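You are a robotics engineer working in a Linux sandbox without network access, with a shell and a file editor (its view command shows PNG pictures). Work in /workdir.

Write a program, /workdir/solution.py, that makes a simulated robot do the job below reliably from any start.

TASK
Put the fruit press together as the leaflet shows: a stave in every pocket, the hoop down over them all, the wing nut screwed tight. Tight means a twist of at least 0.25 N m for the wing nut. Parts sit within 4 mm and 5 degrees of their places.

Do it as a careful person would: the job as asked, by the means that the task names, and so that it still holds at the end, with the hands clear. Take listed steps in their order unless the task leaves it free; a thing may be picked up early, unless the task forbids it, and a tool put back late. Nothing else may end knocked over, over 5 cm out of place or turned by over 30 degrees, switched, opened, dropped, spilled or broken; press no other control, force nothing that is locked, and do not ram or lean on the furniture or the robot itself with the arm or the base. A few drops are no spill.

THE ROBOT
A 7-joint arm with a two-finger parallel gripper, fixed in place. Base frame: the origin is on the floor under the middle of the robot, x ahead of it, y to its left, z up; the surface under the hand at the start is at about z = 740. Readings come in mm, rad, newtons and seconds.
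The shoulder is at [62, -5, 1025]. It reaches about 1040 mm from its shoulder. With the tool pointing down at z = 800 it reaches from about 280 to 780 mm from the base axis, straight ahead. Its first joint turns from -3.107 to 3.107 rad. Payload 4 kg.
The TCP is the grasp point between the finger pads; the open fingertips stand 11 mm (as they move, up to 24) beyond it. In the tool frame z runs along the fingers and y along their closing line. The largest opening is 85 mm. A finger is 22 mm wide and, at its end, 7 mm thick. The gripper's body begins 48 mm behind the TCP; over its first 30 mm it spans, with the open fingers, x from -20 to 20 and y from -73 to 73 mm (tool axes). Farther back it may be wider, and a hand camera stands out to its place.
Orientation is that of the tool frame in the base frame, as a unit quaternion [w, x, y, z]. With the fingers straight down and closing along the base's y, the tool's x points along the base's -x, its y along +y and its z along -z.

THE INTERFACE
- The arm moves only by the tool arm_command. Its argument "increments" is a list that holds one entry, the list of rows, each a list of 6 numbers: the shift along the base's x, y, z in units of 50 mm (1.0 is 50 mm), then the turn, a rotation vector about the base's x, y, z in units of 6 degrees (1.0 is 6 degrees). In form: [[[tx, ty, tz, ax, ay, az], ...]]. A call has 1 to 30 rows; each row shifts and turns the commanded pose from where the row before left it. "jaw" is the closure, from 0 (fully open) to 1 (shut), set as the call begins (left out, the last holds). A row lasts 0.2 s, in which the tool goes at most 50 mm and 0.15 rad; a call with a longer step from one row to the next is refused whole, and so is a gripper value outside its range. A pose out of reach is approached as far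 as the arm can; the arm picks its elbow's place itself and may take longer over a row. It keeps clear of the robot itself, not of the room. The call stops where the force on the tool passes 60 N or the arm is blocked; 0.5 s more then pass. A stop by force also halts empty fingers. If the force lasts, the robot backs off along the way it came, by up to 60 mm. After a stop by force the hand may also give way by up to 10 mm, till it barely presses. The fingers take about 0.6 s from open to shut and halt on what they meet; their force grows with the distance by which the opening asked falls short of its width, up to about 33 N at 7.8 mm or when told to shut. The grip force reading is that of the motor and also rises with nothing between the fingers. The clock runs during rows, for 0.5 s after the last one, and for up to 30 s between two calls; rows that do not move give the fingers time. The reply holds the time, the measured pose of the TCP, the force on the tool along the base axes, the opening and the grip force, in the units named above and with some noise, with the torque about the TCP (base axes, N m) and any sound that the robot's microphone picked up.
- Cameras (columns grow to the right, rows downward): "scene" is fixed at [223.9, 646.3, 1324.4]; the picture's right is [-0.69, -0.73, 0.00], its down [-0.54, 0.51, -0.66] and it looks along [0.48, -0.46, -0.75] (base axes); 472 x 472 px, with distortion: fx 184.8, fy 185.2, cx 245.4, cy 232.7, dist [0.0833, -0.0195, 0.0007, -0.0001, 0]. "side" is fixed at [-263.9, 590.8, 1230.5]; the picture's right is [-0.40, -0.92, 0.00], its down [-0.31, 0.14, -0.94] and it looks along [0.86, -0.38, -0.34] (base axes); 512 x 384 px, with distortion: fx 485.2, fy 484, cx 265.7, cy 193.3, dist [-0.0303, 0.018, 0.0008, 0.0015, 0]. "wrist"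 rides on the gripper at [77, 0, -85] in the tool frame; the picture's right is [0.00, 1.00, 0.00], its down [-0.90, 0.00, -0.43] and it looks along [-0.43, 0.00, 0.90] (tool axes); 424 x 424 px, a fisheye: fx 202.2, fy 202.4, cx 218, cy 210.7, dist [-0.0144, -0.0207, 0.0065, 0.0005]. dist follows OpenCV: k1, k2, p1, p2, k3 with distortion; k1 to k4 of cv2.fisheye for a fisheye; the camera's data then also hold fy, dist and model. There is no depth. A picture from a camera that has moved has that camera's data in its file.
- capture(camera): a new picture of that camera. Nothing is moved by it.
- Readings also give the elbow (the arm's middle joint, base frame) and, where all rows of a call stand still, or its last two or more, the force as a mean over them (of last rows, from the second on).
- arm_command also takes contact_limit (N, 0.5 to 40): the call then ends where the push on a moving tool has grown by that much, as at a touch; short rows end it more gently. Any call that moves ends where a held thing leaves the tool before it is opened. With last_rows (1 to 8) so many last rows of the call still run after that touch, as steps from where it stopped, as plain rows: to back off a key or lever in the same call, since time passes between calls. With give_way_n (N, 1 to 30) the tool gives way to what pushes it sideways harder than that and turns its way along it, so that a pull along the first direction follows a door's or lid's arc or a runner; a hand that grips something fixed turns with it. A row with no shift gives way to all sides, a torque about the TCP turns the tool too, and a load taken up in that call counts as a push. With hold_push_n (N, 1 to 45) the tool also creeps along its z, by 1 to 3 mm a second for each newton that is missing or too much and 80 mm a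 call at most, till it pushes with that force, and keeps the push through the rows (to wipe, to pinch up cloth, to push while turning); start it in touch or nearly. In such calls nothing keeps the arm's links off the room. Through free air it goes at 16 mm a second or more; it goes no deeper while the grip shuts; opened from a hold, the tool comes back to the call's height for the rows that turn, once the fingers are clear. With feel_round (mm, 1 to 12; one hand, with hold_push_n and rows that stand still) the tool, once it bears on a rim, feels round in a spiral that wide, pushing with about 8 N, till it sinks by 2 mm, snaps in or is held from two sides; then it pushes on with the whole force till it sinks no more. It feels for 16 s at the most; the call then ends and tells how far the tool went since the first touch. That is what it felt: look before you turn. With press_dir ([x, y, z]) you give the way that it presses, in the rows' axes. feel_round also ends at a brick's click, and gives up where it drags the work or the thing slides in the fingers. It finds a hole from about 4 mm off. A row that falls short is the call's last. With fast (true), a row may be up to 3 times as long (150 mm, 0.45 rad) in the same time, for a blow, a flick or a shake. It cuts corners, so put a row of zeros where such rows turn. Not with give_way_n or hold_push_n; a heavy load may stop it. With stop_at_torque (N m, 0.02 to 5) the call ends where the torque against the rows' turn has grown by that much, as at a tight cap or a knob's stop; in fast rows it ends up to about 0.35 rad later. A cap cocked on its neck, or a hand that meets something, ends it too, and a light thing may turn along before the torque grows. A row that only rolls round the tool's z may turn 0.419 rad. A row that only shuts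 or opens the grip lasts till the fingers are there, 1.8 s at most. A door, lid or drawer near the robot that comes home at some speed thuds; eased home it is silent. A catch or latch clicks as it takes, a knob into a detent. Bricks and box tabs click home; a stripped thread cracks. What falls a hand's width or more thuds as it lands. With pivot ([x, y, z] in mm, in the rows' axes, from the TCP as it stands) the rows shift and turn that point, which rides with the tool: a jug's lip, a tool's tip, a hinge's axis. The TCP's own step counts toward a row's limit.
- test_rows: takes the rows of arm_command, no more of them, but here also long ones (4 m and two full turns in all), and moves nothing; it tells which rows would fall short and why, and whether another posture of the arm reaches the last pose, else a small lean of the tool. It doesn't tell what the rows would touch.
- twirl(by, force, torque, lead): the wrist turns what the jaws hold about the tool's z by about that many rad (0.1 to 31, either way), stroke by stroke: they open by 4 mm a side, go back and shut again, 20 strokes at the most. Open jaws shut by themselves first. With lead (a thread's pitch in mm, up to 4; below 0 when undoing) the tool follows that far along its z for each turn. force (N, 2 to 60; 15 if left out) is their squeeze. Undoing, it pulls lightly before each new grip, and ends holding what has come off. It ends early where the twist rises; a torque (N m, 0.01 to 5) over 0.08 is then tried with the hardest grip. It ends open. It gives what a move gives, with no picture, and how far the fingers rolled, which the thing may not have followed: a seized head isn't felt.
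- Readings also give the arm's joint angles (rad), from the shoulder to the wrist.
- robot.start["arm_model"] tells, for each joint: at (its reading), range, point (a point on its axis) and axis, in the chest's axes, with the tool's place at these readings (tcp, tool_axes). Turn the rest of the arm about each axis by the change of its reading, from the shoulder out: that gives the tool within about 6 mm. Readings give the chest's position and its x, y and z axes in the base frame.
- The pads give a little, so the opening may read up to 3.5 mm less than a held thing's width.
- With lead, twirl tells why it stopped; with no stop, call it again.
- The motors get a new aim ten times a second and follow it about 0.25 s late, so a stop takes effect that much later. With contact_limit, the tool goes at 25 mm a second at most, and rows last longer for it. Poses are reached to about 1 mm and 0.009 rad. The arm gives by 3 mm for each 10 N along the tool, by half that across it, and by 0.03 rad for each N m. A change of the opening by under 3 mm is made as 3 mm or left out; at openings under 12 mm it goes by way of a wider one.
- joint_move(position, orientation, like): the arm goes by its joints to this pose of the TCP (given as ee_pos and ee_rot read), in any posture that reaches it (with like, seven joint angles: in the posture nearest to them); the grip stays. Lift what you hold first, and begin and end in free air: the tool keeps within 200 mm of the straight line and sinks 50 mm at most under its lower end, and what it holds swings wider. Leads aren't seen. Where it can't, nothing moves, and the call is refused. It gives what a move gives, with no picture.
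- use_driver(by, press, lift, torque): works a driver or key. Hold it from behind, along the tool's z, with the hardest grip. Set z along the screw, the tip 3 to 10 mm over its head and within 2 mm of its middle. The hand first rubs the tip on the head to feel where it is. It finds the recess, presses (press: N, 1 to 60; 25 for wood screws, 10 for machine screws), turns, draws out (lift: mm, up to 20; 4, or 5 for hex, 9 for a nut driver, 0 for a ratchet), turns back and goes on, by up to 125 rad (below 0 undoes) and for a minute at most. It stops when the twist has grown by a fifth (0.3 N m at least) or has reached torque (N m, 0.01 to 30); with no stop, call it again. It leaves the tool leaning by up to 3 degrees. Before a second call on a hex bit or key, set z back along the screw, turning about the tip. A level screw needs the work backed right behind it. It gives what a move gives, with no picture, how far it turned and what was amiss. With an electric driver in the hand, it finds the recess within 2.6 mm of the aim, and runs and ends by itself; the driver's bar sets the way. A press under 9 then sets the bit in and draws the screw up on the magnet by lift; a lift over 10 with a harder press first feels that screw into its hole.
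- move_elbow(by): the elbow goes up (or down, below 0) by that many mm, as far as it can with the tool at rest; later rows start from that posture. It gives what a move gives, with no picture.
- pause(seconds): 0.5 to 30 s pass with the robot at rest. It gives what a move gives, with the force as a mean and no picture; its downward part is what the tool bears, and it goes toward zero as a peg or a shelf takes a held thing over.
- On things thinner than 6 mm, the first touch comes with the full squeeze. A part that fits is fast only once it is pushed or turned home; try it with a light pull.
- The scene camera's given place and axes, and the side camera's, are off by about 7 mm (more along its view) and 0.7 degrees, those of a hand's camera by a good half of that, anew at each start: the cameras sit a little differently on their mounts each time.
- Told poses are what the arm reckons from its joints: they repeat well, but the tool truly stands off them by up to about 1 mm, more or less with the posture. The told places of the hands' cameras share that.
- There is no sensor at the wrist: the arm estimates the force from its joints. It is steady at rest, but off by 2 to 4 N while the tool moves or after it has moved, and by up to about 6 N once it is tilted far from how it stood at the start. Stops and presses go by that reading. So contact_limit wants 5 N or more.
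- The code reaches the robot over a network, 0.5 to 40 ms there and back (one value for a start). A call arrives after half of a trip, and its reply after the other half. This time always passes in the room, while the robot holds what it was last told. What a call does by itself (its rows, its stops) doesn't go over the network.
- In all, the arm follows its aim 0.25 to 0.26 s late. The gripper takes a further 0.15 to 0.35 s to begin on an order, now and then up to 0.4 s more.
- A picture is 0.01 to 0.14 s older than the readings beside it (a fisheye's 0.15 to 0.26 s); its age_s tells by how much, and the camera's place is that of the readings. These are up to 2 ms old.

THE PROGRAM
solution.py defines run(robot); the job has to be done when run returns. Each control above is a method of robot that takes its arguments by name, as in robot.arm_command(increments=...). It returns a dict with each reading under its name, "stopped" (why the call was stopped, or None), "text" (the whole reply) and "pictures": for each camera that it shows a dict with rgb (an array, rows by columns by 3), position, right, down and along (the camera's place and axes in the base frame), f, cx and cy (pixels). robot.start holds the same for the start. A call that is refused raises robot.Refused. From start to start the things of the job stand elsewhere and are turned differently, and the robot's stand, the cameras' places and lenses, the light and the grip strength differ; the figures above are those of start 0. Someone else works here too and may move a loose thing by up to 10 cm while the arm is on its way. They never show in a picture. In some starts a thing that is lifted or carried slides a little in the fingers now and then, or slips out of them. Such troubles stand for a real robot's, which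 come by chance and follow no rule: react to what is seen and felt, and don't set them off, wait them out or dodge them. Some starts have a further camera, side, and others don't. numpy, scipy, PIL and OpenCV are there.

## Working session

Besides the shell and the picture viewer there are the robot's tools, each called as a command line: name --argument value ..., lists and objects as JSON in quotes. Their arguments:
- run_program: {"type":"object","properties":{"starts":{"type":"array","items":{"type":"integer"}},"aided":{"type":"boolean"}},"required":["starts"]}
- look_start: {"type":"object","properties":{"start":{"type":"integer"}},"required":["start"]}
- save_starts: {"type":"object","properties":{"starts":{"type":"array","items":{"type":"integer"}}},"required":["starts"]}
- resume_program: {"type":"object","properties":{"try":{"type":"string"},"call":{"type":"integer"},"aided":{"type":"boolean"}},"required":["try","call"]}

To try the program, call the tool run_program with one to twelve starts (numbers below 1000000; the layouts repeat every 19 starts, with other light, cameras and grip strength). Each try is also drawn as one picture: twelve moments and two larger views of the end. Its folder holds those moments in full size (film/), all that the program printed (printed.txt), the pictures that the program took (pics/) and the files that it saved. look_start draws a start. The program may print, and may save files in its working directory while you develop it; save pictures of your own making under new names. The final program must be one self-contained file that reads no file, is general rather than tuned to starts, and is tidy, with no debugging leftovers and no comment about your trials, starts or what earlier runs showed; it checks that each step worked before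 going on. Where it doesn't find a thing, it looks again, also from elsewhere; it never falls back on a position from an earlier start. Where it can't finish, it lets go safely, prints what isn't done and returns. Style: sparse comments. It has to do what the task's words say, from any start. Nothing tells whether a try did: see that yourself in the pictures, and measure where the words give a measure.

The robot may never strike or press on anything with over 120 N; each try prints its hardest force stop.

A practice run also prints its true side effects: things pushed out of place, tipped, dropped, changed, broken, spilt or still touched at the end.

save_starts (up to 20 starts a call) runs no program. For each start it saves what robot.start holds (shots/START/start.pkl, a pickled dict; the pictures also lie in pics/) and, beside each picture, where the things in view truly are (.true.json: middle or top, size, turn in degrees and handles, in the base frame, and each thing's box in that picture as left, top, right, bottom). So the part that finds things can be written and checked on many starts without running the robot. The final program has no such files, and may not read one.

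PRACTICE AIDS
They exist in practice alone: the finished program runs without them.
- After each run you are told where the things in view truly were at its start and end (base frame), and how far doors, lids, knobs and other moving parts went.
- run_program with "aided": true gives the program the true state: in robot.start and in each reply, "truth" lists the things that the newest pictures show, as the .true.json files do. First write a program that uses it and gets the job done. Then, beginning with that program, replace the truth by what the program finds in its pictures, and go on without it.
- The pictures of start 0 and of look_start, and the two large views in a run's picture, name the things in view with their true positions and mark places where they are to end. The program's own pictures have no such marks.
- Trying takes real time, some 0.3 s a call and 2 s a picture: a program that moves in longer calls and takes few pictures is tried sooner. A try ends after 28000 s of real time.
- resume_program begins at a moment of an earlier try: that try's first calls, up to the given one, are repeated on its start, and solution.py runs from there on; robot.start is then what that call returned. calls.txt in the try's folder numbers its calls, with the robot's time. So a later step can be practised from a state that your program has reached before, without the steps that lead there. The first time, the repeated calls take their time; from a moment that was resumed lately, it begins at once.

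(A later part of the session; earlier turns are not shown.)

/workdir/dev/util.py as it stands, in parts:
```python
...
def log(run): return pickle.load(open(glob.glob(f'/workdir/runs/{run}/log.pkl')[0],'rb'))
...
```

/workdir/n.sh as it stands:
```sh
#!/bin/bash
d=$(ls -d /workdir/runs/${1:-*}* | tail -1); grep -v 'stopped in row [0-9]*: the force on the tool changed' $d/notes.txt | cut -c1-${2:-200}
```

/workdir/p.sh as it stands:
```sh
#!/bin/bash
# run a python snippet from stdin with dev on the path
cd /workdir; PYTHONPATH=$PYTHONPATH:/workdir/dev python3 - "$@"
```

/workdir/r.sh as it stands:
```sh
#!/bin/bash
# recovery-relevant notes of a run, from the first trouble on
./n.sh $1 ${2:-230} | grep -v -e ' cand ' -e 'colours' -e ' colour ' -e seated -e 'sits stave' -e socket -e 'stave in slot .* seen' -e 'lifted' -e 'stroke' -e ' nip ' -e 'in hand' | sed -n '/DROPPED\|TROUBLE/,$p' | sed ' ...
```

```bash
cd /workdir && for s in 170 211; do echo == $s; ./r.sh 030_start$s 170 | head -60; done; grep -h "^\[[0-9]*\] twist" runs/030_*/notes.txt
```

```text
== 170
[62] TROUBLE press plate the press plate is not where it was
[64] truth [] tcp [576.8 -67.5 830.4]
[73] tumbled press plate [(([ 543, -152, 758.]), 0, 0.81), (([ 543, -152, 758.]), 0, 0.81), (([ 543, -152, 758.]), 0, 0.81), (([ 543, -15
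[73] noted press plate [ 542.79 -152.37 757. ] 0 TRUE(tool) [-0.17 0.35 0.16] tilt 0
[77] press plate seen [-0.13 2.01 0. ] 0.71 grip 47.6 33.0 TRUE(tool) [ 1.39 -0.16 -0.91] tilt 0
[82] stopped: stopped in row 2: the held thing left the tool; the commanded pose is now the measured one
[82] TROUBLE press plate the press plate did not come up
[84] truth [('press plate', [543.0, -152.0, 757.0], 0, -123.0)] tcp [ 543.1 -154.3 831.4]
[96] tumbled press plate [(([ 543, -152, 758.]), 2, 0.81), (([ 543, -152, 758.]), 2, 0.81), (([ 543, -152, 758.]), 2, 0.82), (([ 543, -15
[96] noted press plate [ 542.98 -152.08 757. ] 0 TRUE(tool) [-0.02 0.08 0.02] tilt 0
[100] press plate seen [-0.27 1.92 0. ] 0.73 grip 47.6 33.0 TRUE(tool) [ 1.57 -0.11 -1.01] tilt 0
[105] stopped: stopped in row 2: the held thing left the tool; the commanded pose is now the measured one
[105] TROUBLE press plate the press plate did not come up
[107] truth [('press plate', [540.0, -149.0, 757.0], 0, -126.0)] tcp [ 542.6 -154.7 831.6]
[119] tumbled press plate [(([ 539, -150, 758.]), 1, 0.77), (([ 539, -150, 758.]), 1, 0.77), (([ 539, -150, 758.]), 2, 0.77), (([ 539, -1
[119] noted press plate [ 539.56 -149.34 757. ] 0 TRUE(tool) [-0.38 0.32 0.24] tilt 0
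[123] press plate seen [-0.22 1.35 0. ] 0.69 grip 47.6 33.0 TRUE(tool) [ 0.91 -0.55 -0.58] tilt 0
[141] sits press plate 1 [ 0.17 0.56 -0.35] 0.3 0.83 TRUE(tool) [ 0.78 -0.05 -0.62] tilt 0
[217] ['heard: thud']
[217] DROPPED stave [637.68 151.53 926.56] 24 30
[217] TROUBLE stave in pocket 4 injected slip
[219] truth [('oak stave', [670.0, 111.0, 753.0], 90, -163.0)] tcp [ 634.2 150.3 1040.1]
[230] noted holder [599.18 325.25 755. ] [ 0.03 -0.02 0. ]
[239] tumbled stave [(([671, 111, 753.]), 89, 0.83), (([671, 111, 753.]), 89, 0.83), (([671, 111, 753.]), 89, 0.83), (([671, 111, 753.]), 8
[239] noted stave [670.49 110.28 753.5 ] 90 TRUE(tool) [-0.64 0.31 0.71] tilt 90
[273] ['heard: thud']
[273] DROPPED stave [533.13 391.06 879.7 ] straight
[273] TROUBLE stave in pocket 8 injected slip
[275] truth [('oak stave', [533.0, 392.0, 800.0], 0, -64.0), ('oak stave', [670.0, 111.0, 753.0], 90, -163.0)] tcp [533.2 390.8 993.7]
[286] noted holder [598.92 324.37 755. ] [-0.02 0.03 0. ]
[295] tumbled stave [(([622, 342, 779.]), 90, 0.67), (([625, 337, 774.]), 81, 0.62), (([626, 335, 770.]), 76, 0.64), (([622, 342, 778.]), 9
[295] noted stave [620.8 342.37 779.17] 89 TRUE(tool) [ 13.24 -57.23 -16.94] tilt 0
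[320] stave astray 3 seen [ 1.65 -1.91 0. ] 0.51 grip 10 45.0 TRUE(tool) [-21.36 -55.35 -17.72] tilt 0
[324] TROUBLE stave in pocket 3 the stave is not in the fingers
[326] truth [('oak stave', [670.0, 111.0, 753.0], 90, -163.0)] tcp [593.7 394.8 798.5]
[336] noted holder [598.65 324.67 755. ] [-0.01 0.02 0. ]
[345] tumbled stave [(([604, 380, 776.]), 80, 0.7), (([606, 379, 781.]), 88, 0.7), (([604, 382, 782.]), 90, 0.68), (([605, 378, 772.]), 107
[345] noted stave [603.86 380.4 781.3 ] 88 TRUE(tool) [ -6.76 -58.4 -16.93] tilt 0
[345] stave astray 5 aside to stave set aside 6 [ 527.47 -114.35 753.75] 90
[349] stave astray 5 seen [ 2.73 -3.37 0. ] 0.81 grip 10 90.0 TRUE(tool) [ -2.03 59.75 -17.15] tilt 0
[353] TROUBLE stave in pocket 3 the stave is not in the fingers
[355] truth [('oak stave', [670.0, 111.0, 753.0], 90, -163.0)] tcp [588.7 415.9 805.3]
[365] noted holder [599.44 324.95 755. ] [-0.01 0.02 0. ]
[374] tumbled stave [(([622, 382, 747.]), 89, 0.0), (([620, 387, 739.]), 94, 0.48), (([622, 379, 741.]), 88, 0.0), (([622, 396, 743.]), 98,
[374] noted stave [664.69 129.54 753.5 ] 90 TRUE(tool) [-13.9 13.22 -1.98] tilt 90
[438] stave astray 7 aside to stave set aside 11 [ 527.47 -114.35 753.75] 90
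[443] stave astray 7 seen [-0.4 3.29 0. ] 0.62 grip 10 90.0 TRUE(tool) [22.54 -0.08 0.41] tilt 90
[447] TROUBLE stave in pocket 10 the stave is not in the fingers
[449] truth [('oak stave', [670.0, 111.0, 753.0], 90, -163.0)] tcp [650.5 173. 776.2]
[459] noted holder [598.75 324.99 755. ] [-0. -0. 0.]
[468] tumbled stave [(([670, 111, 753.]), 90, 0.83), (([670, 111, 753.]), 90, 0.83), (([670, 111, 753.]), 90, 0.83), (([670, 111, 753.]), 9
[468] noted stave [669.84 110.86 753.5 ] 90 TRUE(tool) [ 0.01 -0.22 0.5 ] tilt 90
[480] ['heard: thud']
[480] DROPPED stave [591.08 271.93 890.4 ] straight
[480] TROUBLE stave in pocket 10 injected slip
[482] truth [('oak stave', [592.0, 273.0, 801.0], 1, -64.0), ('oak stave', [670.0, 111.0, 753.0], 90, -163.0)] tcp [ 590.8 271.9 1004.2]
[493] noted holder [598.81 325.16 755. ] [ 0.01 -0.01 0. ]
[502] tumbled stave [(([671, 111, 753.]), 89, 0.87), (([671, 111, 753.]), 89, 0.87), (([671, 111, 753.]), 89, 0.87), (([671, 111, 753.]), 8
[502] noted stave [670.43 110.48 753.5 ] 90 TRUE(tool) [-0.54 0.32 0.57] tilt 90
[523] stave astray 14 aside to stave in slot 1 [610.42 232.92 748. ] 0
== 211
[104] DROPPED stave [254.93 496.99 948.8 ] straight
[104] TROUBLE stave in pocket 6 injected slip
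[106] truth [('oak stave', [254.0, 498.0, 800.0], 0, -65.0)] tcp [ 254.5 497. 1062.2]
[117] noted holder [245.7 444.78 755. ] [ 0.04 -0.05 0. ]
[171] stopped: stopped in row 1: the held thing left the tool; the commanded pose is now the measured one
[171] TROUBLE stave in pocket 7 the arm stopped: stopped in row 1: the held thing left the tool; the commanded pose is now the measured one
[173] truth [('oak stave', [400.0, 499.0, 745.0], 90, -151.0)] tcp [271.9 458.5 918.8]
[184] noted holder [245.55 444.67 755. ] [ 0.01 -0.04 0. ]
[193] tumbled stave [(([401, 499, 741.]), 91, 0.91), (([401, 499, 741.]), 89, 0.91), (([401, 499, 741.]), 91, 0.91), (([401, 499, 741.]), 8
[193] noted stave [401.01 498.94 741.52] 91 TRUE(tool) [ 1.12 -0.28 -3.43] tilt 90
[193] stave astray 0 aside to stave set aside 1 [609.44 79.2 743.76] 90
[197] stave astray 0 seen [-0.5 0.04 0. ] 0.81 grip 27 90.0 TRUE(tool) [ 0.22 0.32 -3.52] tilt 90
[220] noted holder [245.43 444.69 755. ] [0.01 0.01 0. ]
[229] tumbled stave [(([558, 78, 743.]), 89, 0.89), (([558, 79, 743.]), 89, 0.89), (([558, 79, 743.]), 89, 0.89), (([558, 79, 743.]), 8
[229] noted stave [557.88 78.32 745. ] 90 TRUE(tool) [0.17 1.88 0.16] tilt 90
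[233] stave astray 2 seen [ 0.8 -2.29 0. ] 0.78 grip 27 45.0 TRUE(tool) [-3.02 -0.03 3.04] tilt 90
[237] TROUBLE stave in pocket 7 the stave is not in the fingers
[239] truth [('oak stave', [640.0, 77.0, 745.0], 90, -153.0)] tcp [585.3 31.5 767. ]
[250] noted holder [245.69 444.55 755. ] [ 0. -0. 0.]
[259] tumbled stave [(([640, 75, 743.]), 89, 0.87), (([640, 75, 743.]), 89, 0.87), (([640, 76, 741.]), 87, 0.79), (([640, 75, 743.]), 8
[259] noted stave [639.62 75.11 745. ] 90 TRUE(tool) [-0.25 1.77 0.73] tilt 90
[259] stave astray 3 aside to stave set aside 4 [609.44 79.2 743.76] 90
[263] stave astray 3 seen [ 0.41 -0.34 0. ] 0.84 grip 27 90.0 TRUE(tool) [-2. -0.95 -0. ] tilt 90
[285] noted holder [245.42 444.89 755. ] [-0. -0. 0.]
[294] tumbled stave [(([557, 81, 744.]), 90, 0.9), (([557, 81, 744.]), 90, 0.89), (([557, 81, 743.]), 90, 0.85), (([557, 81, 743.]), 90
[294] noted stave [556.94 81.1 745. ] 90 TRUE(tool) [ 0.04 -0.11 -0. ] tilt 90
[298] stave astray 5 seen [ 0.51 -1.84 0. ] 0.74 grip 27 45.0 TRUE(tool) [-1.23 0.13 1.23] tilt 90
[303] stopped: stopped in row 2: the held thing left the tool; the commanded pose is now the measured one
[303] TROUBLE stave in pocket 7 the stave did not come up
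[305] truth [('oak stave', [562.0, 74.0, 745.0], 90, -151.0)] tcp [583.2 34.7 816.9]
[318] noted holder [245.16 444.82 755. ] [ 0.01 -0.03 0. ]
[327] tumbled stave [(([563, 73, 743.]), 91, 0.89), (([563, 73, 743.]), 89, 0.89), (([563, 73, 743.]), 89, 0.89), (([563, 73, 743.]), 8
[327] noted stave [562.85 73.03 745. ] 90 TRUE(tool) [ 0.38 1.24 -0.03] tilt 90
[331] stave astray 6 seen [ 1.13 -2.87 0. ] 0.74 grip 27 45.0 TRUE(tool) [-3.05 0.32 3.06] tilt 90
[406] stave in pocket 2 hop [0. 0. 0.] at [-0.57 0.44 22.41]
[427] ['heard: thud']
[427] DROPPED stave [409.35 332.9 926.5 ] 21 30
[427] TROUBLE stave in pocket 9 injected slip
[429] truth [] tcp [ 409.3 333. 1040. ]
[449] noted holder [245.8 444.93 755. ] [ 0. -0. 0.]
[458] tumbled stave [(([363, 353, 792.]), 180, 0.73), (([362, 352, 792.]), 0, 0.73), (([363, 353, 792.]), 180, 0.73), (([363, 352, 792.]), 
[458] noted stave [362.57 352.87 791.75] 180 TRUE(tool) [-0.74 0.76 0.16] tilt 0
[462] stave astray 7 seen [-0.46 -0.25 0. ] 0.84 grip 10 0.0 TRUE(tool) [ 0.51 0.38 -0.25] tilt 0
[525] hoop seen [ 1.58 -0.83 0. ] 0.53 grip 18.2 30.0 TRUE(tool) [-1.1 -0.79 -0.06] tilt 0
[540] hoop centre [-1.01 0.69 0. ] 0.71 TRUE(tool) [ 0.76 0.45 -1.57] tilt 0
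[545] sits hoop 1 [ 0.44 -1.04 -0.46] 0.3 0.67 TRUE(tool) [ 0.91 0.44 -2.01] tilt 0
[550] spacer seen [-0.37 -0.32 0. ] 0.71 grip 41.6 0.0 TRUE(tool) [-0.23 0.44 -0. ] tilt 0
[568] sits spacer 1 [-0.12 -0.27 -1.05] 0.1 0.81 TRUE(tool) [ 0.4 1.09 -2.29] tilt 0
[572] washer seen [0.92 0.18 0. ] 0.73 grip 31.4 0.0 TRUE(tool) [-0.31 -0.77 0. ] tilt 0
[590] sits washer 1 [-0.76 -0.63 -0.7 ] 0.0 0.72 TRUE(tool) [ 0.92 0.13 -1.94] tilt 0
[594] wing nut seen [-0.52 1.15 0. ] 0.67 grip 30 0.0 TRUE(tool) [0.29 0.06 0. ] tilt 0
[611] sits wing nut 1 [-0.95 -0.21 -1.82] 0.2 0.57 TRUE(tool) [ 1.01 0.01 -3.05] tilt 0
[620] nut sighted [0.11 0.21 9.17] 0.66 TRUE(tool) [ 0.51 0.95 -1.8 ] tilt 0
[692] stopped: stopped in row 13: the torque grew by the amount asked; the commanded pose is now the measured one
[697] twist 0.7000000000000001 0.09
[707] nut sighted [ 0.24 0.33 -0.55] 0.66 TRUE(tool) [ 0.27 0.95 -1.57] tilt 0
[707] DONE
[536] twist 0.88 -0.14
[517] twist 0.68 0.09
[747] twist 0.67 0.13
[629] twist 0.7799999999999999 0.17
[695] twist 0.69 0.17
[697] twist 0.7000000000000001 0.09
```

View /workdir/runs/030_start170/film.png

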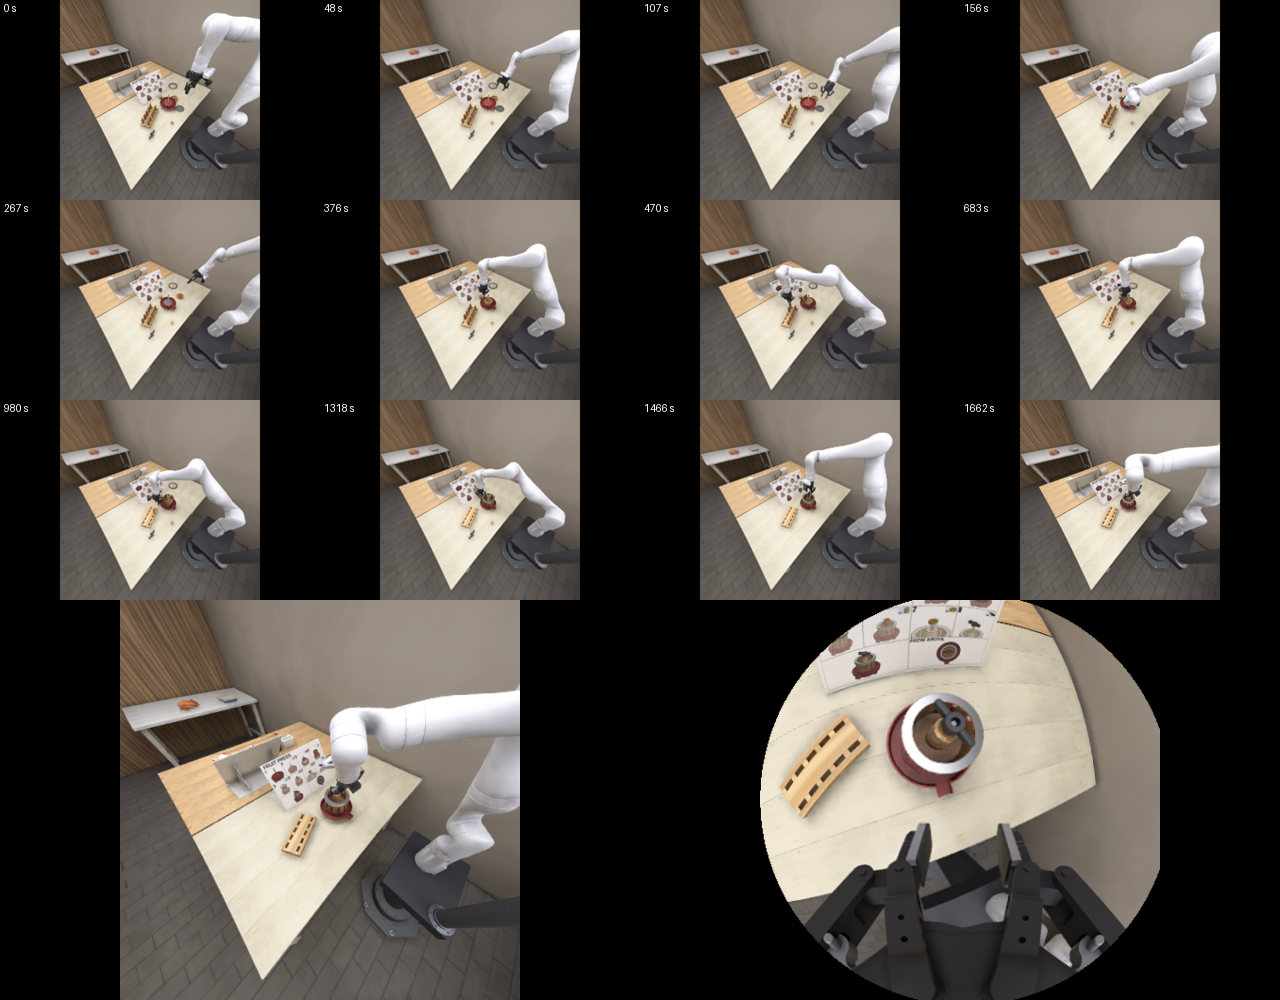

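```bash
cd /workdir && ./p.sh <<'E'
from util import *
for run in ('030_start170','030_start192'):
    T={}
    for n,kw,r in log(run)[-14:]:
        if n=='capture':
            tr=r.get('truth',[]); tr=tr['things'] if isinstance(tr,dict) else tr
            for t in tr: T[(t['name'],tuple(t['centre']))]=t
    print(run,[(k[0][:6],k[1],t['tilt']) for k,t in T.items()])
E
cp -r src bak/src_031 && cp solution.py bak/sol_030_fault.py && python3 final.py && cp solution.py bak/sol_031_final.py && md5sum solution.py && wc -l solution.py && grep -n "say(\|spy\|truly\|pickle\|open(" solution.py | head; diff bak/sol_027_final.py solution.py
```

```text
030_start170 []
030_start192 []
unused arg edges eye
unused arg edges eye
1751 lines
83098cd87e6c317842f96aa7f1498f72  solution.py
1750 solution.py
109a110,113
> def gap_between(a, b):
>     return norm(a.p - b.p) + 60 * norm(turn_vector(a.R @ b.R.T))
> 
> 
404c408
<         return norm(pose.p - self.pose.p) + 60 * norm(turn_vector(pose.R @ self.pose.R.T))
---
>         return gap_between(pose, self.pose)
985c989
<         self.missed, self.count = set(), itertools.count()
---
>         self.missed, self.bumps, self.count = set(), [], itertools.count()
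1012a1017,1021
>     def barred(self, poses):
>         """Whether the hand has twice been stopped on a way like this, at whatever height."""
>         return sum(any(gap_between(bump, Pose(at_height(pose.p, bump.p[2]), pose.R)) < 15 for pose in poses)
>                    for bump in self.bumps) >= 2
> 
1019c1028
<             if joints is not None and spare > 4:
---
>             if joints is not None and spare > 4 and not self.barred(poses):
1039a1049
>             self.bumps.append(self.arm.pose)
1240c1250
<     "stave": [Grip(27, [(x, 0, -3.5) for x in (-52, -30, -10)], (0, -25, 25), slack=8, axes=ON_FACE),
---
>     "stave": [Grip(27, [(x, 0, -3.5) for x in (-52, -30, -10, -4)], (0, -25, 25, -45, 45), slack=8, axes=ON_FACE),
1288,1289c1298,1302
<         room, wish = (-4, 0) if seat.depth else (1, 9)
<         return self.choose(options, grip.width + 6, [name], room, wish)
---
>         # The links' rough model may overlap the rod a little, but not a thing as thin as a stave.
>         width, (room, wish) = grip.width + 6, (-4, 0) if seat.depth else (1, 9)
>         options = [(penalty, poses) for penalty, poses in options
>                    if not socket or self.clearance(between(poses), width, 0, skip=[name, "base"]) >= 0]
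>         return self.choose(options, width, [name], room, wish)
1342,1343c1355
<         if not arm.go(end, step=5, rest=2, contact_limit=9):
<             raise Trouble("the fingers met something")
---
>         self.move([end], step=5, contact_limit=9)
1562c1574
<                     self.subject = None
---
>                     self.subject, self.bumps = None, []
```

run_program --starts '[212,213,214,215,216,217,218,219,220,221,222,223]'

```text
start 212: the program ran to its end; ended at 1371 s after 604 calls; force stops 0; side effects: none; picture: runs/031_start212/film.png
truly, at the start (base frame, mm): oak stave middle [401.0, 468.0, 800.0], turned -56.0 degrees; oak stave middle [426.0, 431.0, 800.0], turned -56.0 degrees; oak stave middle [450.0, 395.0, 800.0], turned -56.0 degrees; oak stave middle [475.0, 359.0, 800.0], turned -56.0 degrees; oak stave middle [500.0, 322.0, 800.0], turned -56.0 degrees; oak stave middle [450.0, 502.0, 800.0], turned -56.0 degrees; oak stave middle [475.0, 465.0, 800.0], turned -56.0 degrees; oak stave middle [500.0, 429.0, 800.0], turned -56.0 degrees; oak stave middle [525.0, 393.0, 800.0], turned -56.0 degrees; oak stave middle [550.0, 356.0, 800.0], turned -56.0 degrees; strainer disc middle [727.0, 56.0, 748.0], turned -51.0 degrees; press plate middle [831.0, -49.0, 757.0], turned -17.0 degrees; spacer block middle [642.0, -51.0, 768.0], turned -173.0 degrees; thrust washer middle [577.0, 119.0, 745.0], turned 110.0 degrees; top hoop middle [973.0, 81.0, 748.0], turned -175.0 degrees; wing nut middle [417.0, 250.0, 753.0], turned 152.0 degrees
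truly, at the end (base frame, mm): oak stave middle [627.0, 298.0, 823.0], turned -171.0 degrees; oak stave middle [645.0, 184.0, 823.0], turned 9.0 degrees; oak stave middle [595.0, 281.0, 823.0], turned -135.0 degrees; oak stave middle [610.0, 190.0, 823.0], turned -27.0 degrees; oak stave middle [579.0, 249.0, 823.0], turned -99.0 degrees; oak stave middle [585.0, 214.0, 823.0], turned 117.0 degrees; oak stave middle [688.0, 267.0, 823.0], turned -63.0 degrees; oak stave middle [694.0, 232.0, 823.0], turned -99.0 degrees; oak stave middle [662.0, 293.0, 823.0], turned -27.0 degrees; oak stave middle [677.0, 200.0, 823.0], turned 45.0 degrees; strainer disc middle [637.0, 240.0, 800.0], turned -42.0 degrees; press plate middle [637.0, 240.0, 825.0], turned 39.0 degrees; spacer block middle [637.0, 242.0, 870.0], turned -140.0 degrees; thrust washer middle [637.0, 241.0, 903.0], turned 83.0 degrees; top hoop middle [637.0, 243.0, 870.0], turned 123.0 degrees; wing nut middle [636.0, 241.0, 921.0], turned 163.0 degrees
stave in pocket 5: the stave did not come up
stave in pocket 4: the arm stopped: stopped in row 11: the force on the tool changed by as much as was asked; the commanded pose now lies on the row's line, as far along as the tool got
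stave in pocket 10: the stave is not in the fingers
stave in pocket 10: the stave is not in the fingers
stave in pocket 10: the stave is not in the fingers
The press is put together and the wing nut is tight.

start 213: the program ran to its end; ended at 1235 s after 571 calls; force stops 9, the hardest at 73 N; side effects: none; picture: runs/031_start213/film.png
truly, at the start (base frame, mm): oak stave middle [284.0, 467.0, 800.0], turned -8.0 degrees; oak stave middle [327.0, 460.0, 800.0], turned -8.0 degrees; oak stave middle [371.0, 454.0, 800.0], turned -8.0 degrees; oak stave middle [414.0, 448.0, 800.0], turned -8.0 degrees; oak stave middle [458.0, 441.0, 800.0], turned -8.0 degrees; oak stave middle [293.0, 526.0, 800.0], turned -8.0 degrees; oak stave middle [336.0, 520.0, 800.0], turned -8.0 degrees; oak stave middle [380.0, 513.0, 800.0], turned -8.0 degrees; oak stave middle [423.0, 507.0, 800.0], turned -8.0 degrees; oak stave middle [467.0, 500.0, 800.0], turned -8.0 degrees; strainer disc middle [548.0, 84.0, 748.0], turned -122.0 degrees; press plate middle [714.0, -101.0, 757.0], turned 137.0 degrees; spacer block middle [413.0, 198.0, 768.0], turned 147.0 degrees; thrust washer middle [443.0, 142.0, 745.0], turned -35.0 degrees; top hoop middle [770.0, 103.0, 748.0], turned -24.0 degrees; wing nut middle [305.0, 285.0, 753.0], turned 170.0 degrees
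truly, at the end (base frame, mm): oak stave middle [469.0, 259.0, 823.0], turned -27.0 degrees; oak stave middle [438.0, 321.0, 823.0], turned -99.0 degrees; oak stave middle [504.0, 254.0, 823.0], turned 9.0 degrees; oak stave middle [454.0, 352.0, 823.0], turned 45.0 degrees; oak stave middle [485.0, 369.0, 823.0], turned 9.0 degrees; oak stave middle [535.0, 270.0, 823.0], turned 45.0 degrees; oak stave middle [443.0, 285.0, 823.0], turned -63.0 degrees; oak stave middle [552.0, 302.0, 823.0], turned -99.0 degrees; oak stave middle [522.0, 363.0, 823.0], turned -27.0 degrees; oak stave middle [546.0, 338.0, 823.0], turned -63.0 degrees; strainer disc middle [494.0, 312.0, 800.0], turned -120.0 degrees; press plate middle [495.0, 311.0, 825.0], turned -171.0 degrees; spacer block middle [495.0, 311.0, 870.0], turned 145.0 degrees; thrust washer middle [417.0, 234.0, 745.0], turned -41.0 degrees; top hoop middle [494.0, 313.0, 870.0], turned -28.0 degrees; wing nut middle [305.0, 285.0, 753.0], turned 170.0 degrees
press plate: the arm stopped: stopped in row 4: the held thing left the tool; the commanded pose is now the measured one
washer: the arm stopped: stopped in row 1: the held thing left the tool; the commanded pose is now the measured one
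washer: the washer is not in the fingers
washer: the washer did not come up
washer: the washer did not come up
washer: the washer did not come up
washer: the washer did not come up
washer: the washer is not in the fingers
washer: the washer did not come up
washer: the washer did not come up
washer: the washer did not come up
washer: the washer did not come up
washer: the washer did not come up
Stopped: too many setbacks at the washer. Not done: washer, wing nut, tightening.

start 214: the program ran to its end; ended at 1151 s after 539 calls; force stops 0; side effects: none; picture: runs/031_start214/film.png
truly, at the start (base frame, mm): oak stave middle [305.0, 604.0, 800.0], turned -79.0 degrees; oak stave middle [313.0, 561.0, 800.0], turned -79.0 degrees; oak stave middle [322.0, 517.0, 800.0], turned -79.0 degrees; oak stave middle [330.0, 474.0, 800.0], turned -79.0 degrees; oak stave middle [339.0, 431.0, 800.0], turned -79.0 degrees; oak stave middle [364.0, 615.0, 800.0], turned -79.0 degrees; oak stave middle [372.0, 572.0, 800.0], turned -79.0 degrees; oak stave middle [381.0, 529.0, 800.0], turned -79.0 degrees; oak stave middle [389.0, 486.0, 800.0], turned -79.0 degrees; oak stave middle [397.0, 442.0, 800.0], turned -79.0 degrees; strainer disc middle [427.0, 155.0, 748.0], turned 145.0 degrees; press plate middle [675.0, -26.0, 757.0], turned 106.0 degrees; spacer block middle [647.0, 187.0, 768.0], turned -97.0 degrees; thrust washer middle [350.0, 214.0, 745.0], turned 73.0 degrees; top hoop middle [826.0, 124.0, 748.0], turned 71.0 degrees; wing nut middle [280.0, 291.0, 753.0], turned 148.0 degrees
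truly, at the end (base frame, mm): oak stave middle [587.0, 267.0, 823.0], turned -99.0 degrees; oak stave middle [571.0, 235.0, 823.0], turned -135.0 degrees; oak stave middle [539.0, 219.0, 823.0], turned -171.0 degrees; oak stave middle [504.0, 224.0, 823.0], turned -27.0 degrees; oak stave middle [479.0, 249.0, 823.0], turned -63.0 degrees; oak stave middle [582.0, 302.0, 823.0], turned -63.0 degrees; oak stave middle [556.0, 328.0, 823.0], turned -27.0 degrees; oak stave middle [521.0, 333.0, 823.0], turned -171.0 degrees; oak stave middle [490.0, 317.0, 823.0], turned -135.0 degrees; oak stave middle [473.0, 285.0, 823.0], turned -99.0 degrees; strainer disc middle [531.0, 277.0, 800.0], turned 166.0 degrees; press plate middle [530.0, 276.0, 825.0], turned 151.0 degrees; spacer block middle [531.0, 276.0, 870.0], turned -101.0 degrees; thrust washer middle [530.0, 276.0, 903.0], turned 22.0 degrees; top hoop middle [531.0, 277.0, 870.0], turned 156.0 degrees; wing nut middle [530.0, 276.0, 921.0], turned 127.0 degrees
stave in pocket 8: the stave did not come up
The press is put together and the wing nut is tight.

start 215: the program ran to its end; ended at 1292 s after 571 calls; force stops 0; side effects: none; picture: runs/031_start215/film.png
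truly, at the start (base frame, mm): oak stave middle [328.0, 487.0, 800.0], turned -24.0 degrees; oak stave middle [368.0, 468.0, 800.0], turned -24.0 degrees; oak stave middle [408.0, 450.0, 800.0], turned -24.0 degrees; oak stave middle [448.0, 432.0, 800.0], turned -24.0 degrees; oak stave middle [488.0, 414.0, 800.0], turned -24.0 degrees; oak stave middle [353.0, 541.0, 800.0], turned -24.0 degrees; oak stave middle [393.0, 523.0, 800.0], turned -24.0 degrees; oak stave middle [433.0, 505.0, 800.0], turned -24.0 degrees; oak stave middle [473.0, 487.0, 800.0], turned -24.0 degrees; oak stave middle [513.0, 468.0, 800.0], turned -24.0 degrees; strainer disc middle [655.0, 92.0, 748.0], turned 134.0 degrees; press plate middle [771.0, -30.0, 757.0], turned 23.0 degrees; spacer block middle [713.0, 197.0, 768.0], turned -11.0 degrees; thrust washer middle [497.0, 291.0, 745.0], turned -154.0 degrees; top hoop middle [883.0, 116.0, 748.0], turned 3.0 degrees; wing nut middle [320.0, 355.0, 753.0], turned 169.0 degrees
truly, at the end (base frame, mm): oak stave middle [584.0, 285.0, 823.0], turned -63.0 degrees; oak stave middle [610.0, 260.0, 823.0], turned -27.0 degrees; oak stave middle [579.0, 321.0, 823.0], turned -99.0 degrees; oak stave middle [645.0, 254.0, 823.0], turned 9.0 degrees; oak stave middle [596.0, 352.0, 823.0], turned 45.0 degrees; oak stave middle [677.0, 270.0, 823.0], turned 45.0 degrees; oak stave middle [627.0, 369.0, 823.0], turned -171.0 degrees; oak stave middle [693.0, 303.0, 823.0], turned 81.0 degrees; oak stave middle [662.0, 363.0, 823.0], turned -27.0 degrees; oak stave middle [688.0, 338.0, 823.0], turned -63.0 degrees; strainer disc middle [637.0, 312.0, 800.0], turned 130.0 degrees; press plate middle [637.0, 311.0, 825.0], turned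 59.0 degrees; spacer block middle [636.0, 312.0, 870.0], turned -13.0 degrees; thrust washer middle [636.0, 312.0, 903.0], turned -171.0 degrees; top hoop middle [637.0, 311.0, 870.0], turned 1.0 degrees; wing nut middle [636.0, 311.0, 921.0], turned -101.0 degrees
press plate: the press plate did not come up
wing nut: the arm stopped: stopped in row 3: the held thing left the tool; the commanded pose is now the measured one
wing nut: the arm stopped: stopped in row 5: the held thing left the tool; the commanded pose is now the measured one
The press is put together and the wing nut is tight.

start 216: the program ran to its end; ended at 1029 s after 512 calls; force stops 0; side effects: none; picture: runs/031_start216/film.png
truly, at the start (base frame, mm): oak stave middle [225.0, 487.0, 800.0], turned -23.0 degrees; oak stave middle [266.0, 471.0, 800.0], turned -23.0 degrees; oak stave middle [306.0, 454.0, 800.0], turned -23.0 degrees; oak stave middle [347.0, 437.0, 800.0], turned -23.0 degrees; oak stave middle [388.0, 420.0, 800.0], turned -23.0 degrees; oak stave middle [248.0, 543.0, 800.0], turned -23.0 degrees; oak stave middle [289.0, 526.0, 800.0], turned -23.0 degrees; oak stave middle [330.0, 509.0, 800.0], turned -23.0 degrees; oak stave middle [370.0, 492.0, 800.0], turned -23.0 degrees; oak stave middle [411.0, 475.0, 800.0], turned -23.0 degrees; strainer disc middle [380.0, 239.0, 748.0], turned 154.0 degrees; press plate middle [565.0, 122.0, 757.0], turned 141.0 degrees; spacer block middle [624.0, 265.0, 768.0], turned -134.0 degrees; thrust washer middle [459.0, 161.0, 745.0], turned -107.0 degrees; top hoop middle [780.0, 33.0, 748.0], turned 81.0 degrees; wing nut middle [221.0, 372.0, 753.0], turned 100.0 degrees
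truly, at the end (base frame, mm): oak stave middle [504.0, 295.0, 823.0], turned -27.0 degrees; oak stave middle [479.0, 321.0, 823.0], turned -63.0 degrees; oak stave middle [473.0, 356.0, 823.0], turned -99.0 degrees; oak stave middle [539.0, 289.0, 823.0], turned 9.0 degrees; oak stave middle [489.0, 387.0, 823.0], turned 45.0 degrees; oak stave middle [521.0, 404.0, 823.0], turned 9.0 degrees; oak stave middle [571.0, 306.0, 823.0], turned 45.0 degrees; oak stave middle [587.0, 337.0, 823.0], turned -99.0 degrees; oak stave middle [556.0, 398.0, 823.0], turned -27.0 degrees; oak stave middle [582.0, 373.0, 823.0], turned -63.0 degrees; strainer disc middle [531.0, 347.0, 800.0], turned 163.0 degrees; press plate middle [531.0, 347.0, 825.0], turned 149.0 degrees; spacer block middle [530.0, 347.0, 870.0], turned -137.0 degrees; thrust washer middle [530.0, 347.0, 903.0], turned -134.0 degrees; top hoop middle [531.0, 346.0, 870.0], turned 78.0 degrees; wing nut middle [530.0, 347.0, 921.0], turned 20.0 degrees
The press is put together and the wing nut is tight.

start 217: the program ran to its end; ended at 1003 s after 466 calls; force stops 0; side effects: none; picture: runs/031_start217/film.png
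truly, at the start (base frame, mm): oak stave middle [497.0, 266.0, 800.0], turned -106.0 degrees; oak stave middle [485.0, 224.0, 800.0], turned -106.0 degrees; oak stave middle [473.0, 181.0, 800.0], turned -106.0 degrees; oak stave middle [462.0, 139.0, 800.0], turned -106.0 degrees; oak stave middle [450.0, 97.0, 800.0], turned -106.0 degrees; oak stave middle [555.0, 250.0, 800.0], turned -106.0 degrees; oak stave middle [543.0, 207.0, 800.0], turned -106.0 degrees; oak stave middle [531.0, 165.0, 800.0], turned -106.0 degrees; oak stave middle [519.0, 123.0, 800.0], turned -106.0 degrees; oak stave middle [507.0, 80.0, 800.0], turned -106.0 degrees; strainer disc middle [507.0, -118.0, 748.0], turned 80.0 degrees; press plate middle [454.0, -281.0, 757.0], turned 136.0 degrees; spacer block middle [704.0, -91.0, 768.0], turned -170.0 degrees; thrust washer middle [453.0, 7.0, 745.0], turned -123.0 degrees; top hoop middle [751.0, -259.0, 748.0], turned 148.0 degrees; wing nut middle [566.0, 461.0, 753.0], turned -108.0 degrees
truly, at the end (base frame, mm): oak stave middle [654.0, 67.0, 823.0], turned 144.0 degrees; oak stave middle [620.0, 78.0, 823.0], turned 0.0 degrees; oak stave middle [586.0, -27.0, 823.0], turned 144.0 degrees; oak stave middle [565.0, 38.0, 823.0], turned -108.0 degrees; oak stave middle [565.0, 2.0, 823.0], turned -72.0 degrees; oak stave middle [675.0, 37.0, 823.0], turned -72.0 degrees; oak stave middle [675.0, 2.0, 823.0], turned -108.0 degrees; oak stave middle [654.0, -27.0, 823.0], turned -144.0 degrees; oak stave middle [620.0, -38.0, 823.0], turned 180.0 degrees; oak stave middle [586.0, 67.0, 823.0], turned -144.0 degrees; strainer disc middle [620.0, 20.0, 800.0], turned 57.0 degrees; press plate middle [620.0, 20.0, 825.0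], turned -105.0 degrees; spacer block middle [621.0, 20.0, 870.0], turned -159.0 degrees; thrust washer middle [620.0, 20.0, 903.0], turned -159.0 degrees; top hoop middle [620.0, 19.0, 870.0], turned -162.0 degrees; wing nut middle [620.0, 20.0, 921.0], turned 151.0 degrees
The press is put together and the wing nut is tight.

start 218: the program ran to its end; ended at 1017 s after 476 calls; force stops 0; side effects: none; picture: runs/031_start218/film.png
truly, at the start (base frame, mm): oak stave middle [678.0, 224.0, 800.0], turned -104.0 degrees; oak stave middle [667.0, 181.0, 800.0], turned -104.0 degrees; oak stave middle [656.0, 138.0, 800.0], turned -104.0 degrees; oak stave middle [645.0, 96.0, 800.0], turned -104.0 degrees; oak stave middle [634.0, 53.0, 800.0], turned -104.0 degrees; oak stave middle [736.0, 209.0, 800.0], turned -104.0 degrees; oak stave middle [725.0, 166.0, 800.0], turned -104.0 degrees; oak stave middle [714.0, 124.0, 800.0], turned -104.0 degrees; oak stave middle [703.0, 81.0, 800.0], turned -104.0 degrees; oak stave middle [693.0, 38.0, 800.0], turned -104.0 degrees; strainer disc middle [522.0, -325.0, 748.0], turned -10.0 degrees; press plate middle [631.0, -559.0, 757.0], turned -146.0 degrees; spacer block middle [574.0, -95.0, 768.0], turned 40.0 degrees; thrust washer middle [656.0, -294.0, 745.0], turned -177.0 degrees; top hoop middle [809.0, -463.0, 748.0], turned 95.0 degrees; wing nut middle [478.0, -164.0, 753.0], turned -101.0 degrees
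truly, at the end (base frame, mm): oak stave middle [704.0, -134.0, 823.0], turned 144.0 degrees; oak stave middle [636.0, -227.0, 823.0], turned 144.0 degrees; oak stave middle [636.0, -133.0, 823.0], turned -144.0 degrees; oak stave middle [615.0, -198.0, 823.0], turned -72.0 degrees; oak stave middle [614.0, -163.0, 823.0], turned -108.0 degrees; oak stave middle [725.0, -198.0, 823.0], turned -108.0 degrees; oak stave middle [724.0, -162.0, 823.0], turned -72.0 degrees; oak stave middle [704.0, -227.0, 823.0], turned -144.0 degrees; oak stave middle [670.0, -238.0, 823.0], turned 0.0 degrees; oak stave middle [670.0, -122.0, 823.0], turned -180.0 degrees; strainer disc middle [670.0, -180.0, 800.0], turned -8.0 degrees; press plate middle [669.0, -180.0, 825.0], turned -98.0 degrees; spacer block middle [670.0, -180.0, 870.0], turned 65.0 degrees; thrust washer middle [670.0, -181.0, 903.0], turned 148.0 degrees; top hoop middle [670.0, -180.0, 870.0], turned 72.0 degrees; wing nut middle [670.0, -180.0, 921.0], turned -75.0 degrees
The press is put together and the wing nut is tight.

start 219: the program ran to its end; ended at 1688 s after 721 calls; force stops 0; side effects: none; picture: runs/031_start219/film.png
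truly, at the start (base frame, mm): oak stave middle [286.0, 580.0, 800.0], turned -60.0 degrees; oak stave middle [308.0, 542.0, 800.0], turned -60.0 degrees; oak stave middle [330.0, 504.0, 800.0], turned -60.0 degrees; oak stave middle [353.0, 466.0, 800.0], turned -60.0 degrees; oak stave middle [375.0, 428.0, 800.0], turned -60.0 degrees; oak stave middle [338.0, 610.0, 800.0], turned -60.0 degrees; oak stave middle [360.0, 572.0, 800.0], turned -60.0 degrees; oak stave middle [382.0, 534.0, 800.0], turned -60.0 degrees; oak stave middle [404.0, 496.0, 800.0], turned -60.0 degrees; oak stave middle [427.0, 458.0, 800.0], turned -60.0 degrees; strainer disc middle [640.0, 206.0, 748.0], turned 54.0 degrees; press plate middle [800.0, 45.0, 757.0], turned -113.0 degrees; spacer block middle [461.0, 309.0, 768.0], turned 148.0 degrees; thrust washer middle [539.0, 435.0, 745.0], turned 46.0 degrees; top hoop middle [922.0, 211.0, 748.0], turned -163.0 degrees; wing nut middle [481.0, 603.0, 753.0], turned 33.0 degrees
truly, at the end (base frame, mm): oak stave middle [592.0, 404.0, 823.0], turned 9.0 degrees; oak stave middle [560.0, 388.0, 823.0], turned -135.0 degrees; oak stave middle [544.0, 356.0, 823.0], turned -99.0 degrees; oak stave middle [575.0, 295.0, 823.0], turned -27.0 degrees; oak stave middle [549.0, 320.0, 823.0], turned -63.0 degrees; oak stave middle [653.0, 373.0, 823.0], turned -63.0 degrees; oak stave middle [627.0, 398.0, 823.0], turned -27.0 degrees; oak stave middle [658.0, 337.0, 823.0], turned -99.0 degrees; oak stave middle [642.0, 306.0, 823.0], turned 45.0 degrees; oak stave middle [610.0, 289.0, 823.0], turned -171.0 degrees; strainer disc middle [601.0, 347.0, 800.0], turned 50.0 degrees; press plate middle [602.0, 348.0, 825.0], turned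 -72.0 degrees; spacer block middle [601.0, 347.0, 870.0], turned 130.0 degrees; thrust washer middle [601.0, 347.0, 903.0], turned 55.0 degrees; top hoop middle [600.0, 347.0, 870.0], turned -105.0 degrees; wing nut middle [601.0, 347.0, 921.0], turned 5.0 degrees
stave in pocket 6: the stave did not come up
stave in pocket 1: the arm stopped: the held thing left the tool; the commanded pose is now the measured one
stave in pocket 1: the stave did not come up
stave in pocket 1: the stave did not come up
stave in pocket 1: the arm stopped: stopped in row 5: the held thing left the tool; the commanded pose is now the measured one
The press is put together and the wing nut is tight.

start 220: the program ran to its end; ended at 1000 s after 458 calls; force stops 0; side effects: none; picture: runs/031_start220/film.png
truly, at the start (base frame, mm): oak stave middle [395.0, 524.0, 800.0], turned -51.0 degrees; oak stave middle [423.0, 490.0, 800.0], turned -51.0 degrees; oak stave middle [450.0, 456.0, 800.0], turned -51.0 degrees; oak stave middle [478.0, 422.0, 800.0], turned -51.0 degrees; oak stave middle [506.0, 388.0, 800.0], turned -51.0 degrees; oak stave middle [442.0, 562.0, 800.0], turned -51.0 degrees; oak stave middle [469.0, 528.0, 800.0], turned -51.0 degrees; oak stave middle [497.0, 494.0, 800.0], turned -51.0 degrees; oak stave middle [525.0, 460.0, 800.0], turned -51.0 degrees; oak stave middle [552.0, 426.0, 800.0], turned -51.0 degrees; strainer disc middle [359.0, 184.0, 748.0], turned -61.0 degrees; press plate middle [654.0, 82.0, 757.0], turned 106.0 degrees; spacer block middle [723.0, 177.0, 768.0], turned -32.0 degrees; thrust washer middle [737.0, -87.0, 745.0], turned -74.0 degrees; top hoop middle [876.0, 9.0, 748.0], turned 161.0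 degrees; wing nut middle [386.0, 383.0, 753.0], turned 148.0 degrees
truly, at the end (base frame, mm): oak stave middle [575.0, 183.0, 823.0], turned 9.0 degrees; oak stave middle [525.0, 282.0, 823.0], turned -135.0 degrees; oak stave middle [540.0, 188.0, 823.0], turned -27.0 degrees; oak stave middle [508.0, 250.0, 823.0], turned -99.0 degrees; oak stave middle [514.0, 214.0, 823.0], turned -63.0 degrees; oak stave middle [617.0, 266.0, 823.0], turned -63.0 degrees; oak stave middle [623.0, 231.0, 823.0], turned -99.0 degrees; oak stave middle [592.0, 292.0, 823.0], turned -27.0 degrees; oak stave middle [607.0, 199.0, 823.0], turned 45.0 degrees; oak stave middle [557.0, 298.0, 823.0], turned -171.0 degrees; strainer disc middle [565.0, 241.0, 800.0], turned 17.0 degrees; press plate middle [566.0, 240.0, 825.0], turned 115.0 degrees; spacer block middle [566.0, 240.0, 870.0], turned -47.0 degrees; thrust washer middle [566.0, 240.0, 903.0], turned -54.0 degrees; top hoop middle [566.0, 241.0, 870.0], turned -108.0 degrees; wing nut middle [566.0, 240.0, 921.0], turned 92.0 degrees
The press is put together and the wing nut is tight.

start 221: the program ran to its end; ended at 985 s after 454 calls; force stops 0; side effects: none; picture: runs/031_start221/film.png
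truly, at the start (base frame, mm): oak stave middle [297.0, 528.0, 800.0], turned -31.0 degrees; oak stave middle [335.0, 505.0, 800.0], turned -31.0 degrees; oak stave middle [372.0, 482.0, 800.0], turned -31.0 degrees; oak stave middle [410.0, 459.0, 800.0], turned -31.0 degrees; oak stave middle [447.0, 436.0, 800.0], turned -31.0 degrees; oak stave middle [328.0, 579.0, 800.0], turned -31.0 degrees; oak stave middle [366.0, 556.0, 800.0], turned -31.0 degrees; oak stave middle [403.0, 533.0, 800.0], turned -31.0 degrees; oak stave middle [441.0, 511.0, 800.0], turned -31.0 degrees; oak stave middle [479.0, 488.0, 800.0], turned -31.0 degrees; strainer disc middle [580.0, 153.0, 748.0], turned 147.0 degrees; press plate middle [714.0, 21.0, 757.0], turned -116.0 degrees; spacer block middle [504.0, 53.0, 768.0], turned 116.0 degrees; thrust washer middle [448.0, 291.0, 745.0], turned -1.0 degrees; top hoop middle [904.0, 118.0, 748.0], turned -24.0 degrees; wing nut middle [303.0, 344.0, 753.0], turned 81.0 degrees
truly, at the end (base frame, mm): oak stave middle [574.0, 254.0, 823.0], turned -171.0 degrees; oak stave middle [539.0, 260.0, 823.0], turned -27.0 degrees; oak stave middle [514.0, 285.0, 823.0], turned -63.0 degrees; oak stave middle [508.0, 321.0, 823.0], turned -99.0 degrees; oak stave middle [524.0, 353.0, 823.0], turned -135.0 degrees; oak stave middle [592.0, 363.0, 823.0], turned -27.0 degrees; oak stave middle [556.0, 368.0, 823.0], turned 9.0 degrees; oak stave middle [606.0, 271.0, 823.0], turned 45.0 degrees; oak stave middle [623.0, 302.0, 823.0], turned -99.0 degrees; oak stave middle [617.0, 337.0, 823.0], turned -63.0 degrees; strainer disc middle [565.0, 312.0, 800.0], turned 140.0 degrees; press plate middle [566.0, 311.0, 825.0], turned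 -83.0 degrees; spacer block middle [565.0, 311.0, 870.0], turned 125.0 degrees; thrust washer middle [566.0, 311.0, 903.0], turned -16.0 degrees; top hoop middle [566.0, 313.0, 870.0], turned 32.0 degrees; wing nut middle [566.0, 311.0, 921.0], turned 41.0 degrees
The press is put together and the wing nut is tight.

start 222: the program ran to its end; ended at 1010 s after 465 calls; force stops 0; side effects: none; picture: runs/031_start222/film.png
truly, at the start (base frame, mm): oak stave middle [537.0, 410.0, 800.0], turned -66.0 degrees; oak stave middle [555.0, 370.0, 800.0], turned -66.0 degrees; oak stave middle [572.0, 330.0, 800.0], turned -66.0 degrees; oak stave middle [590.0, 289.0, 800.0], turned -66.0 degrees; oak stave middle [608.0, 249.0, 800.0], turned -66.0 degrees; oak stave middle [592.0, 434.0, 800.0], turned -66.0 degrees; oak stave middle [610.0, 394.0, 800.0], turned -66.0 degrees; oak stave middle [627.0, 354.0, 800.0], turned -66.0 degrees; oak stave middle [645.0, 314.0, 800.0], turned -66.0 degrees; oak stave middle [663.0, 273.0, 800.0], turned -66.0 degrees; strainer disc middle [419.0, -157.0, 748.0], turned 12.0 degrees; press plate middle [412.0, -303.0, 757.0], turned -4.0 degrees; spacer block middle [683.0, -7.0, 768.0], turned -52.0 degrees; thrust washer middle [350.0, 107.0, 745.0], turned -167.0 degrees; top hoop middle [596.0, -188.0, 748.0], turned 4.0 degrees; wing nut middle [409.0, 201.0, 753.0], turned 19.0 degrees
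truly, at the end (base frame, mm): oak stave middle [570.0, 12.0, 823.0], turned -180.0 degrees; oak stave middle [536.0, 117.0, 823.0], turned -144.0 degrees; oak stave middle [537.0, 23.0, 823.0], turned -36.0 degrees; oak stave middle [515.0, 88.0, 823.0], turned -108.0 degrees; oak stave middle [515.0, 52.0, 823.0], turned -72.0 degrees; oak stave middle [625.0, 88.0, 823.0], turned -72.0 degrees; oak stave middle [625.0, 52.0, 823.0], turned -108.0 degrees; oak stave middle [604.0, 117.0, 822.0], turned -36.0 degrees; oak stave middle [604.0, 23.0, 823.0], turned 36.0 degrees; oak stave middle [570.0, 128.0, 823.0], turned 180.0 degrees; strainer disc middle [571.0, 70.0, 800.0], turned 7.0 degrees; press plate middle [570.0, 71.0, 825.0], turned -16.0 degrees; spacer block middle [570.0, 70.0, 870.0], turned -40.0 degrees; thrust washer middle [571.0, 70.0, 903.0], turned 180.0 degrees; top hoop middle [570.0, 72.0, 870.0], turned 41.0 degrees; wing nut middle [570.0, 70.0, 921.0], turned -35.0 degrees
The press is put together and the wing nut is tight.

start 223: the program ran to its end; ended at 1002 s after 455 calls; force stops 0; side effects: none; picture: runs/031_start223/film.png
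truly, at the start (base frame, mm): oak stave middle [213.0, 635.0, 800.0], turned -36.0 degrees; oak stave middle [248.0, 609.0, 800.0], turned -36.0 degrees; oak stave middle [284.0, 583.0, 800.0], turned -36.0 degrees; oak stave middle [319.0, 557.0, 800.0], turned -36.0 degrees; oak stave middle [355.0, 531.0, 800.0], turned -36.0 degrees; oak stave middle [248.0, 683.0, 800.0], turned -36.0 degrees; oak stave middle [284.0, 657.0, 800.0], turned -36.0 degrees; oak stave middle [319.0, 631.0, 800.0], turned -36.0 degrees; oak stave middle [355.0, 605.0, 800.0], turned -36.0 degrees; oak stave middle [390.0, 579.0, 800.0], turned -36.0 degrees; strainer disc middle [437.0, 106.0, 748.0], turned -36.0 degrees; press plate middle [373.0, 255.0, 757.0], turned 168.0 degrees; spacer block middle [697.0, 180.0, 768.0], turned -123.0 degrees; thrust washer middle [567.0, 173.0, 745.0], turned -144.0 degrees; top hoop middle [557.0, -23.0, 748.0], turned -175.0 degrees; wing nut middle [248.0, 366.0, 753.0], turned -27.0 degrees
truly, at the end (base frame, mm): oak stave middle [465.0, 340.0, 823.0], turned -135.0 degrees; oak stave middle [367.0, 391.0, 823.0], turned -99.0 degrees; oak stave middle [433.0, 324.0, 823.0], turned -171.0 degrees; oak stave middle [373.0, 356.0, 823.0], turned -63.0 degrees; oak stave middle [398.0, 330.0, 823.0], turned -27.0 degrees; oak stave middle [451.0, 433.0, 823.0], turned -27.0 degrees; oak stave middle [476.0, 408.0, 823.0], turned -63.0 degrees; oak stave middle [415.0, 439.0, 823.0], turned 9.0 degrees; oak stave middle [482.0, 373.0, 823.0], turned -99.0 degrees; oak stave middle [384.0, 423.0, 823.0], turned -135.0 degrees; strainer disc middle [424.0, 382.0, 800.0], turned -75.0 degrees; press plate middle [424.0, 382.0, 825.0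], turned -171.0 degrees; spacer block middle [425.0, 382.0, 870.0], turned -90.0 degrees; thrust washer middle [425.0, 382.0, 903.0], turned -111.0 degrees; top hoop middle [425.0, 381.0, 870.0], turned -117.0 degrees; wing nut middle [424.0, 382.0, 921.0], turned -81.0 degrees
The press is put together and the wing nut is tight.
```

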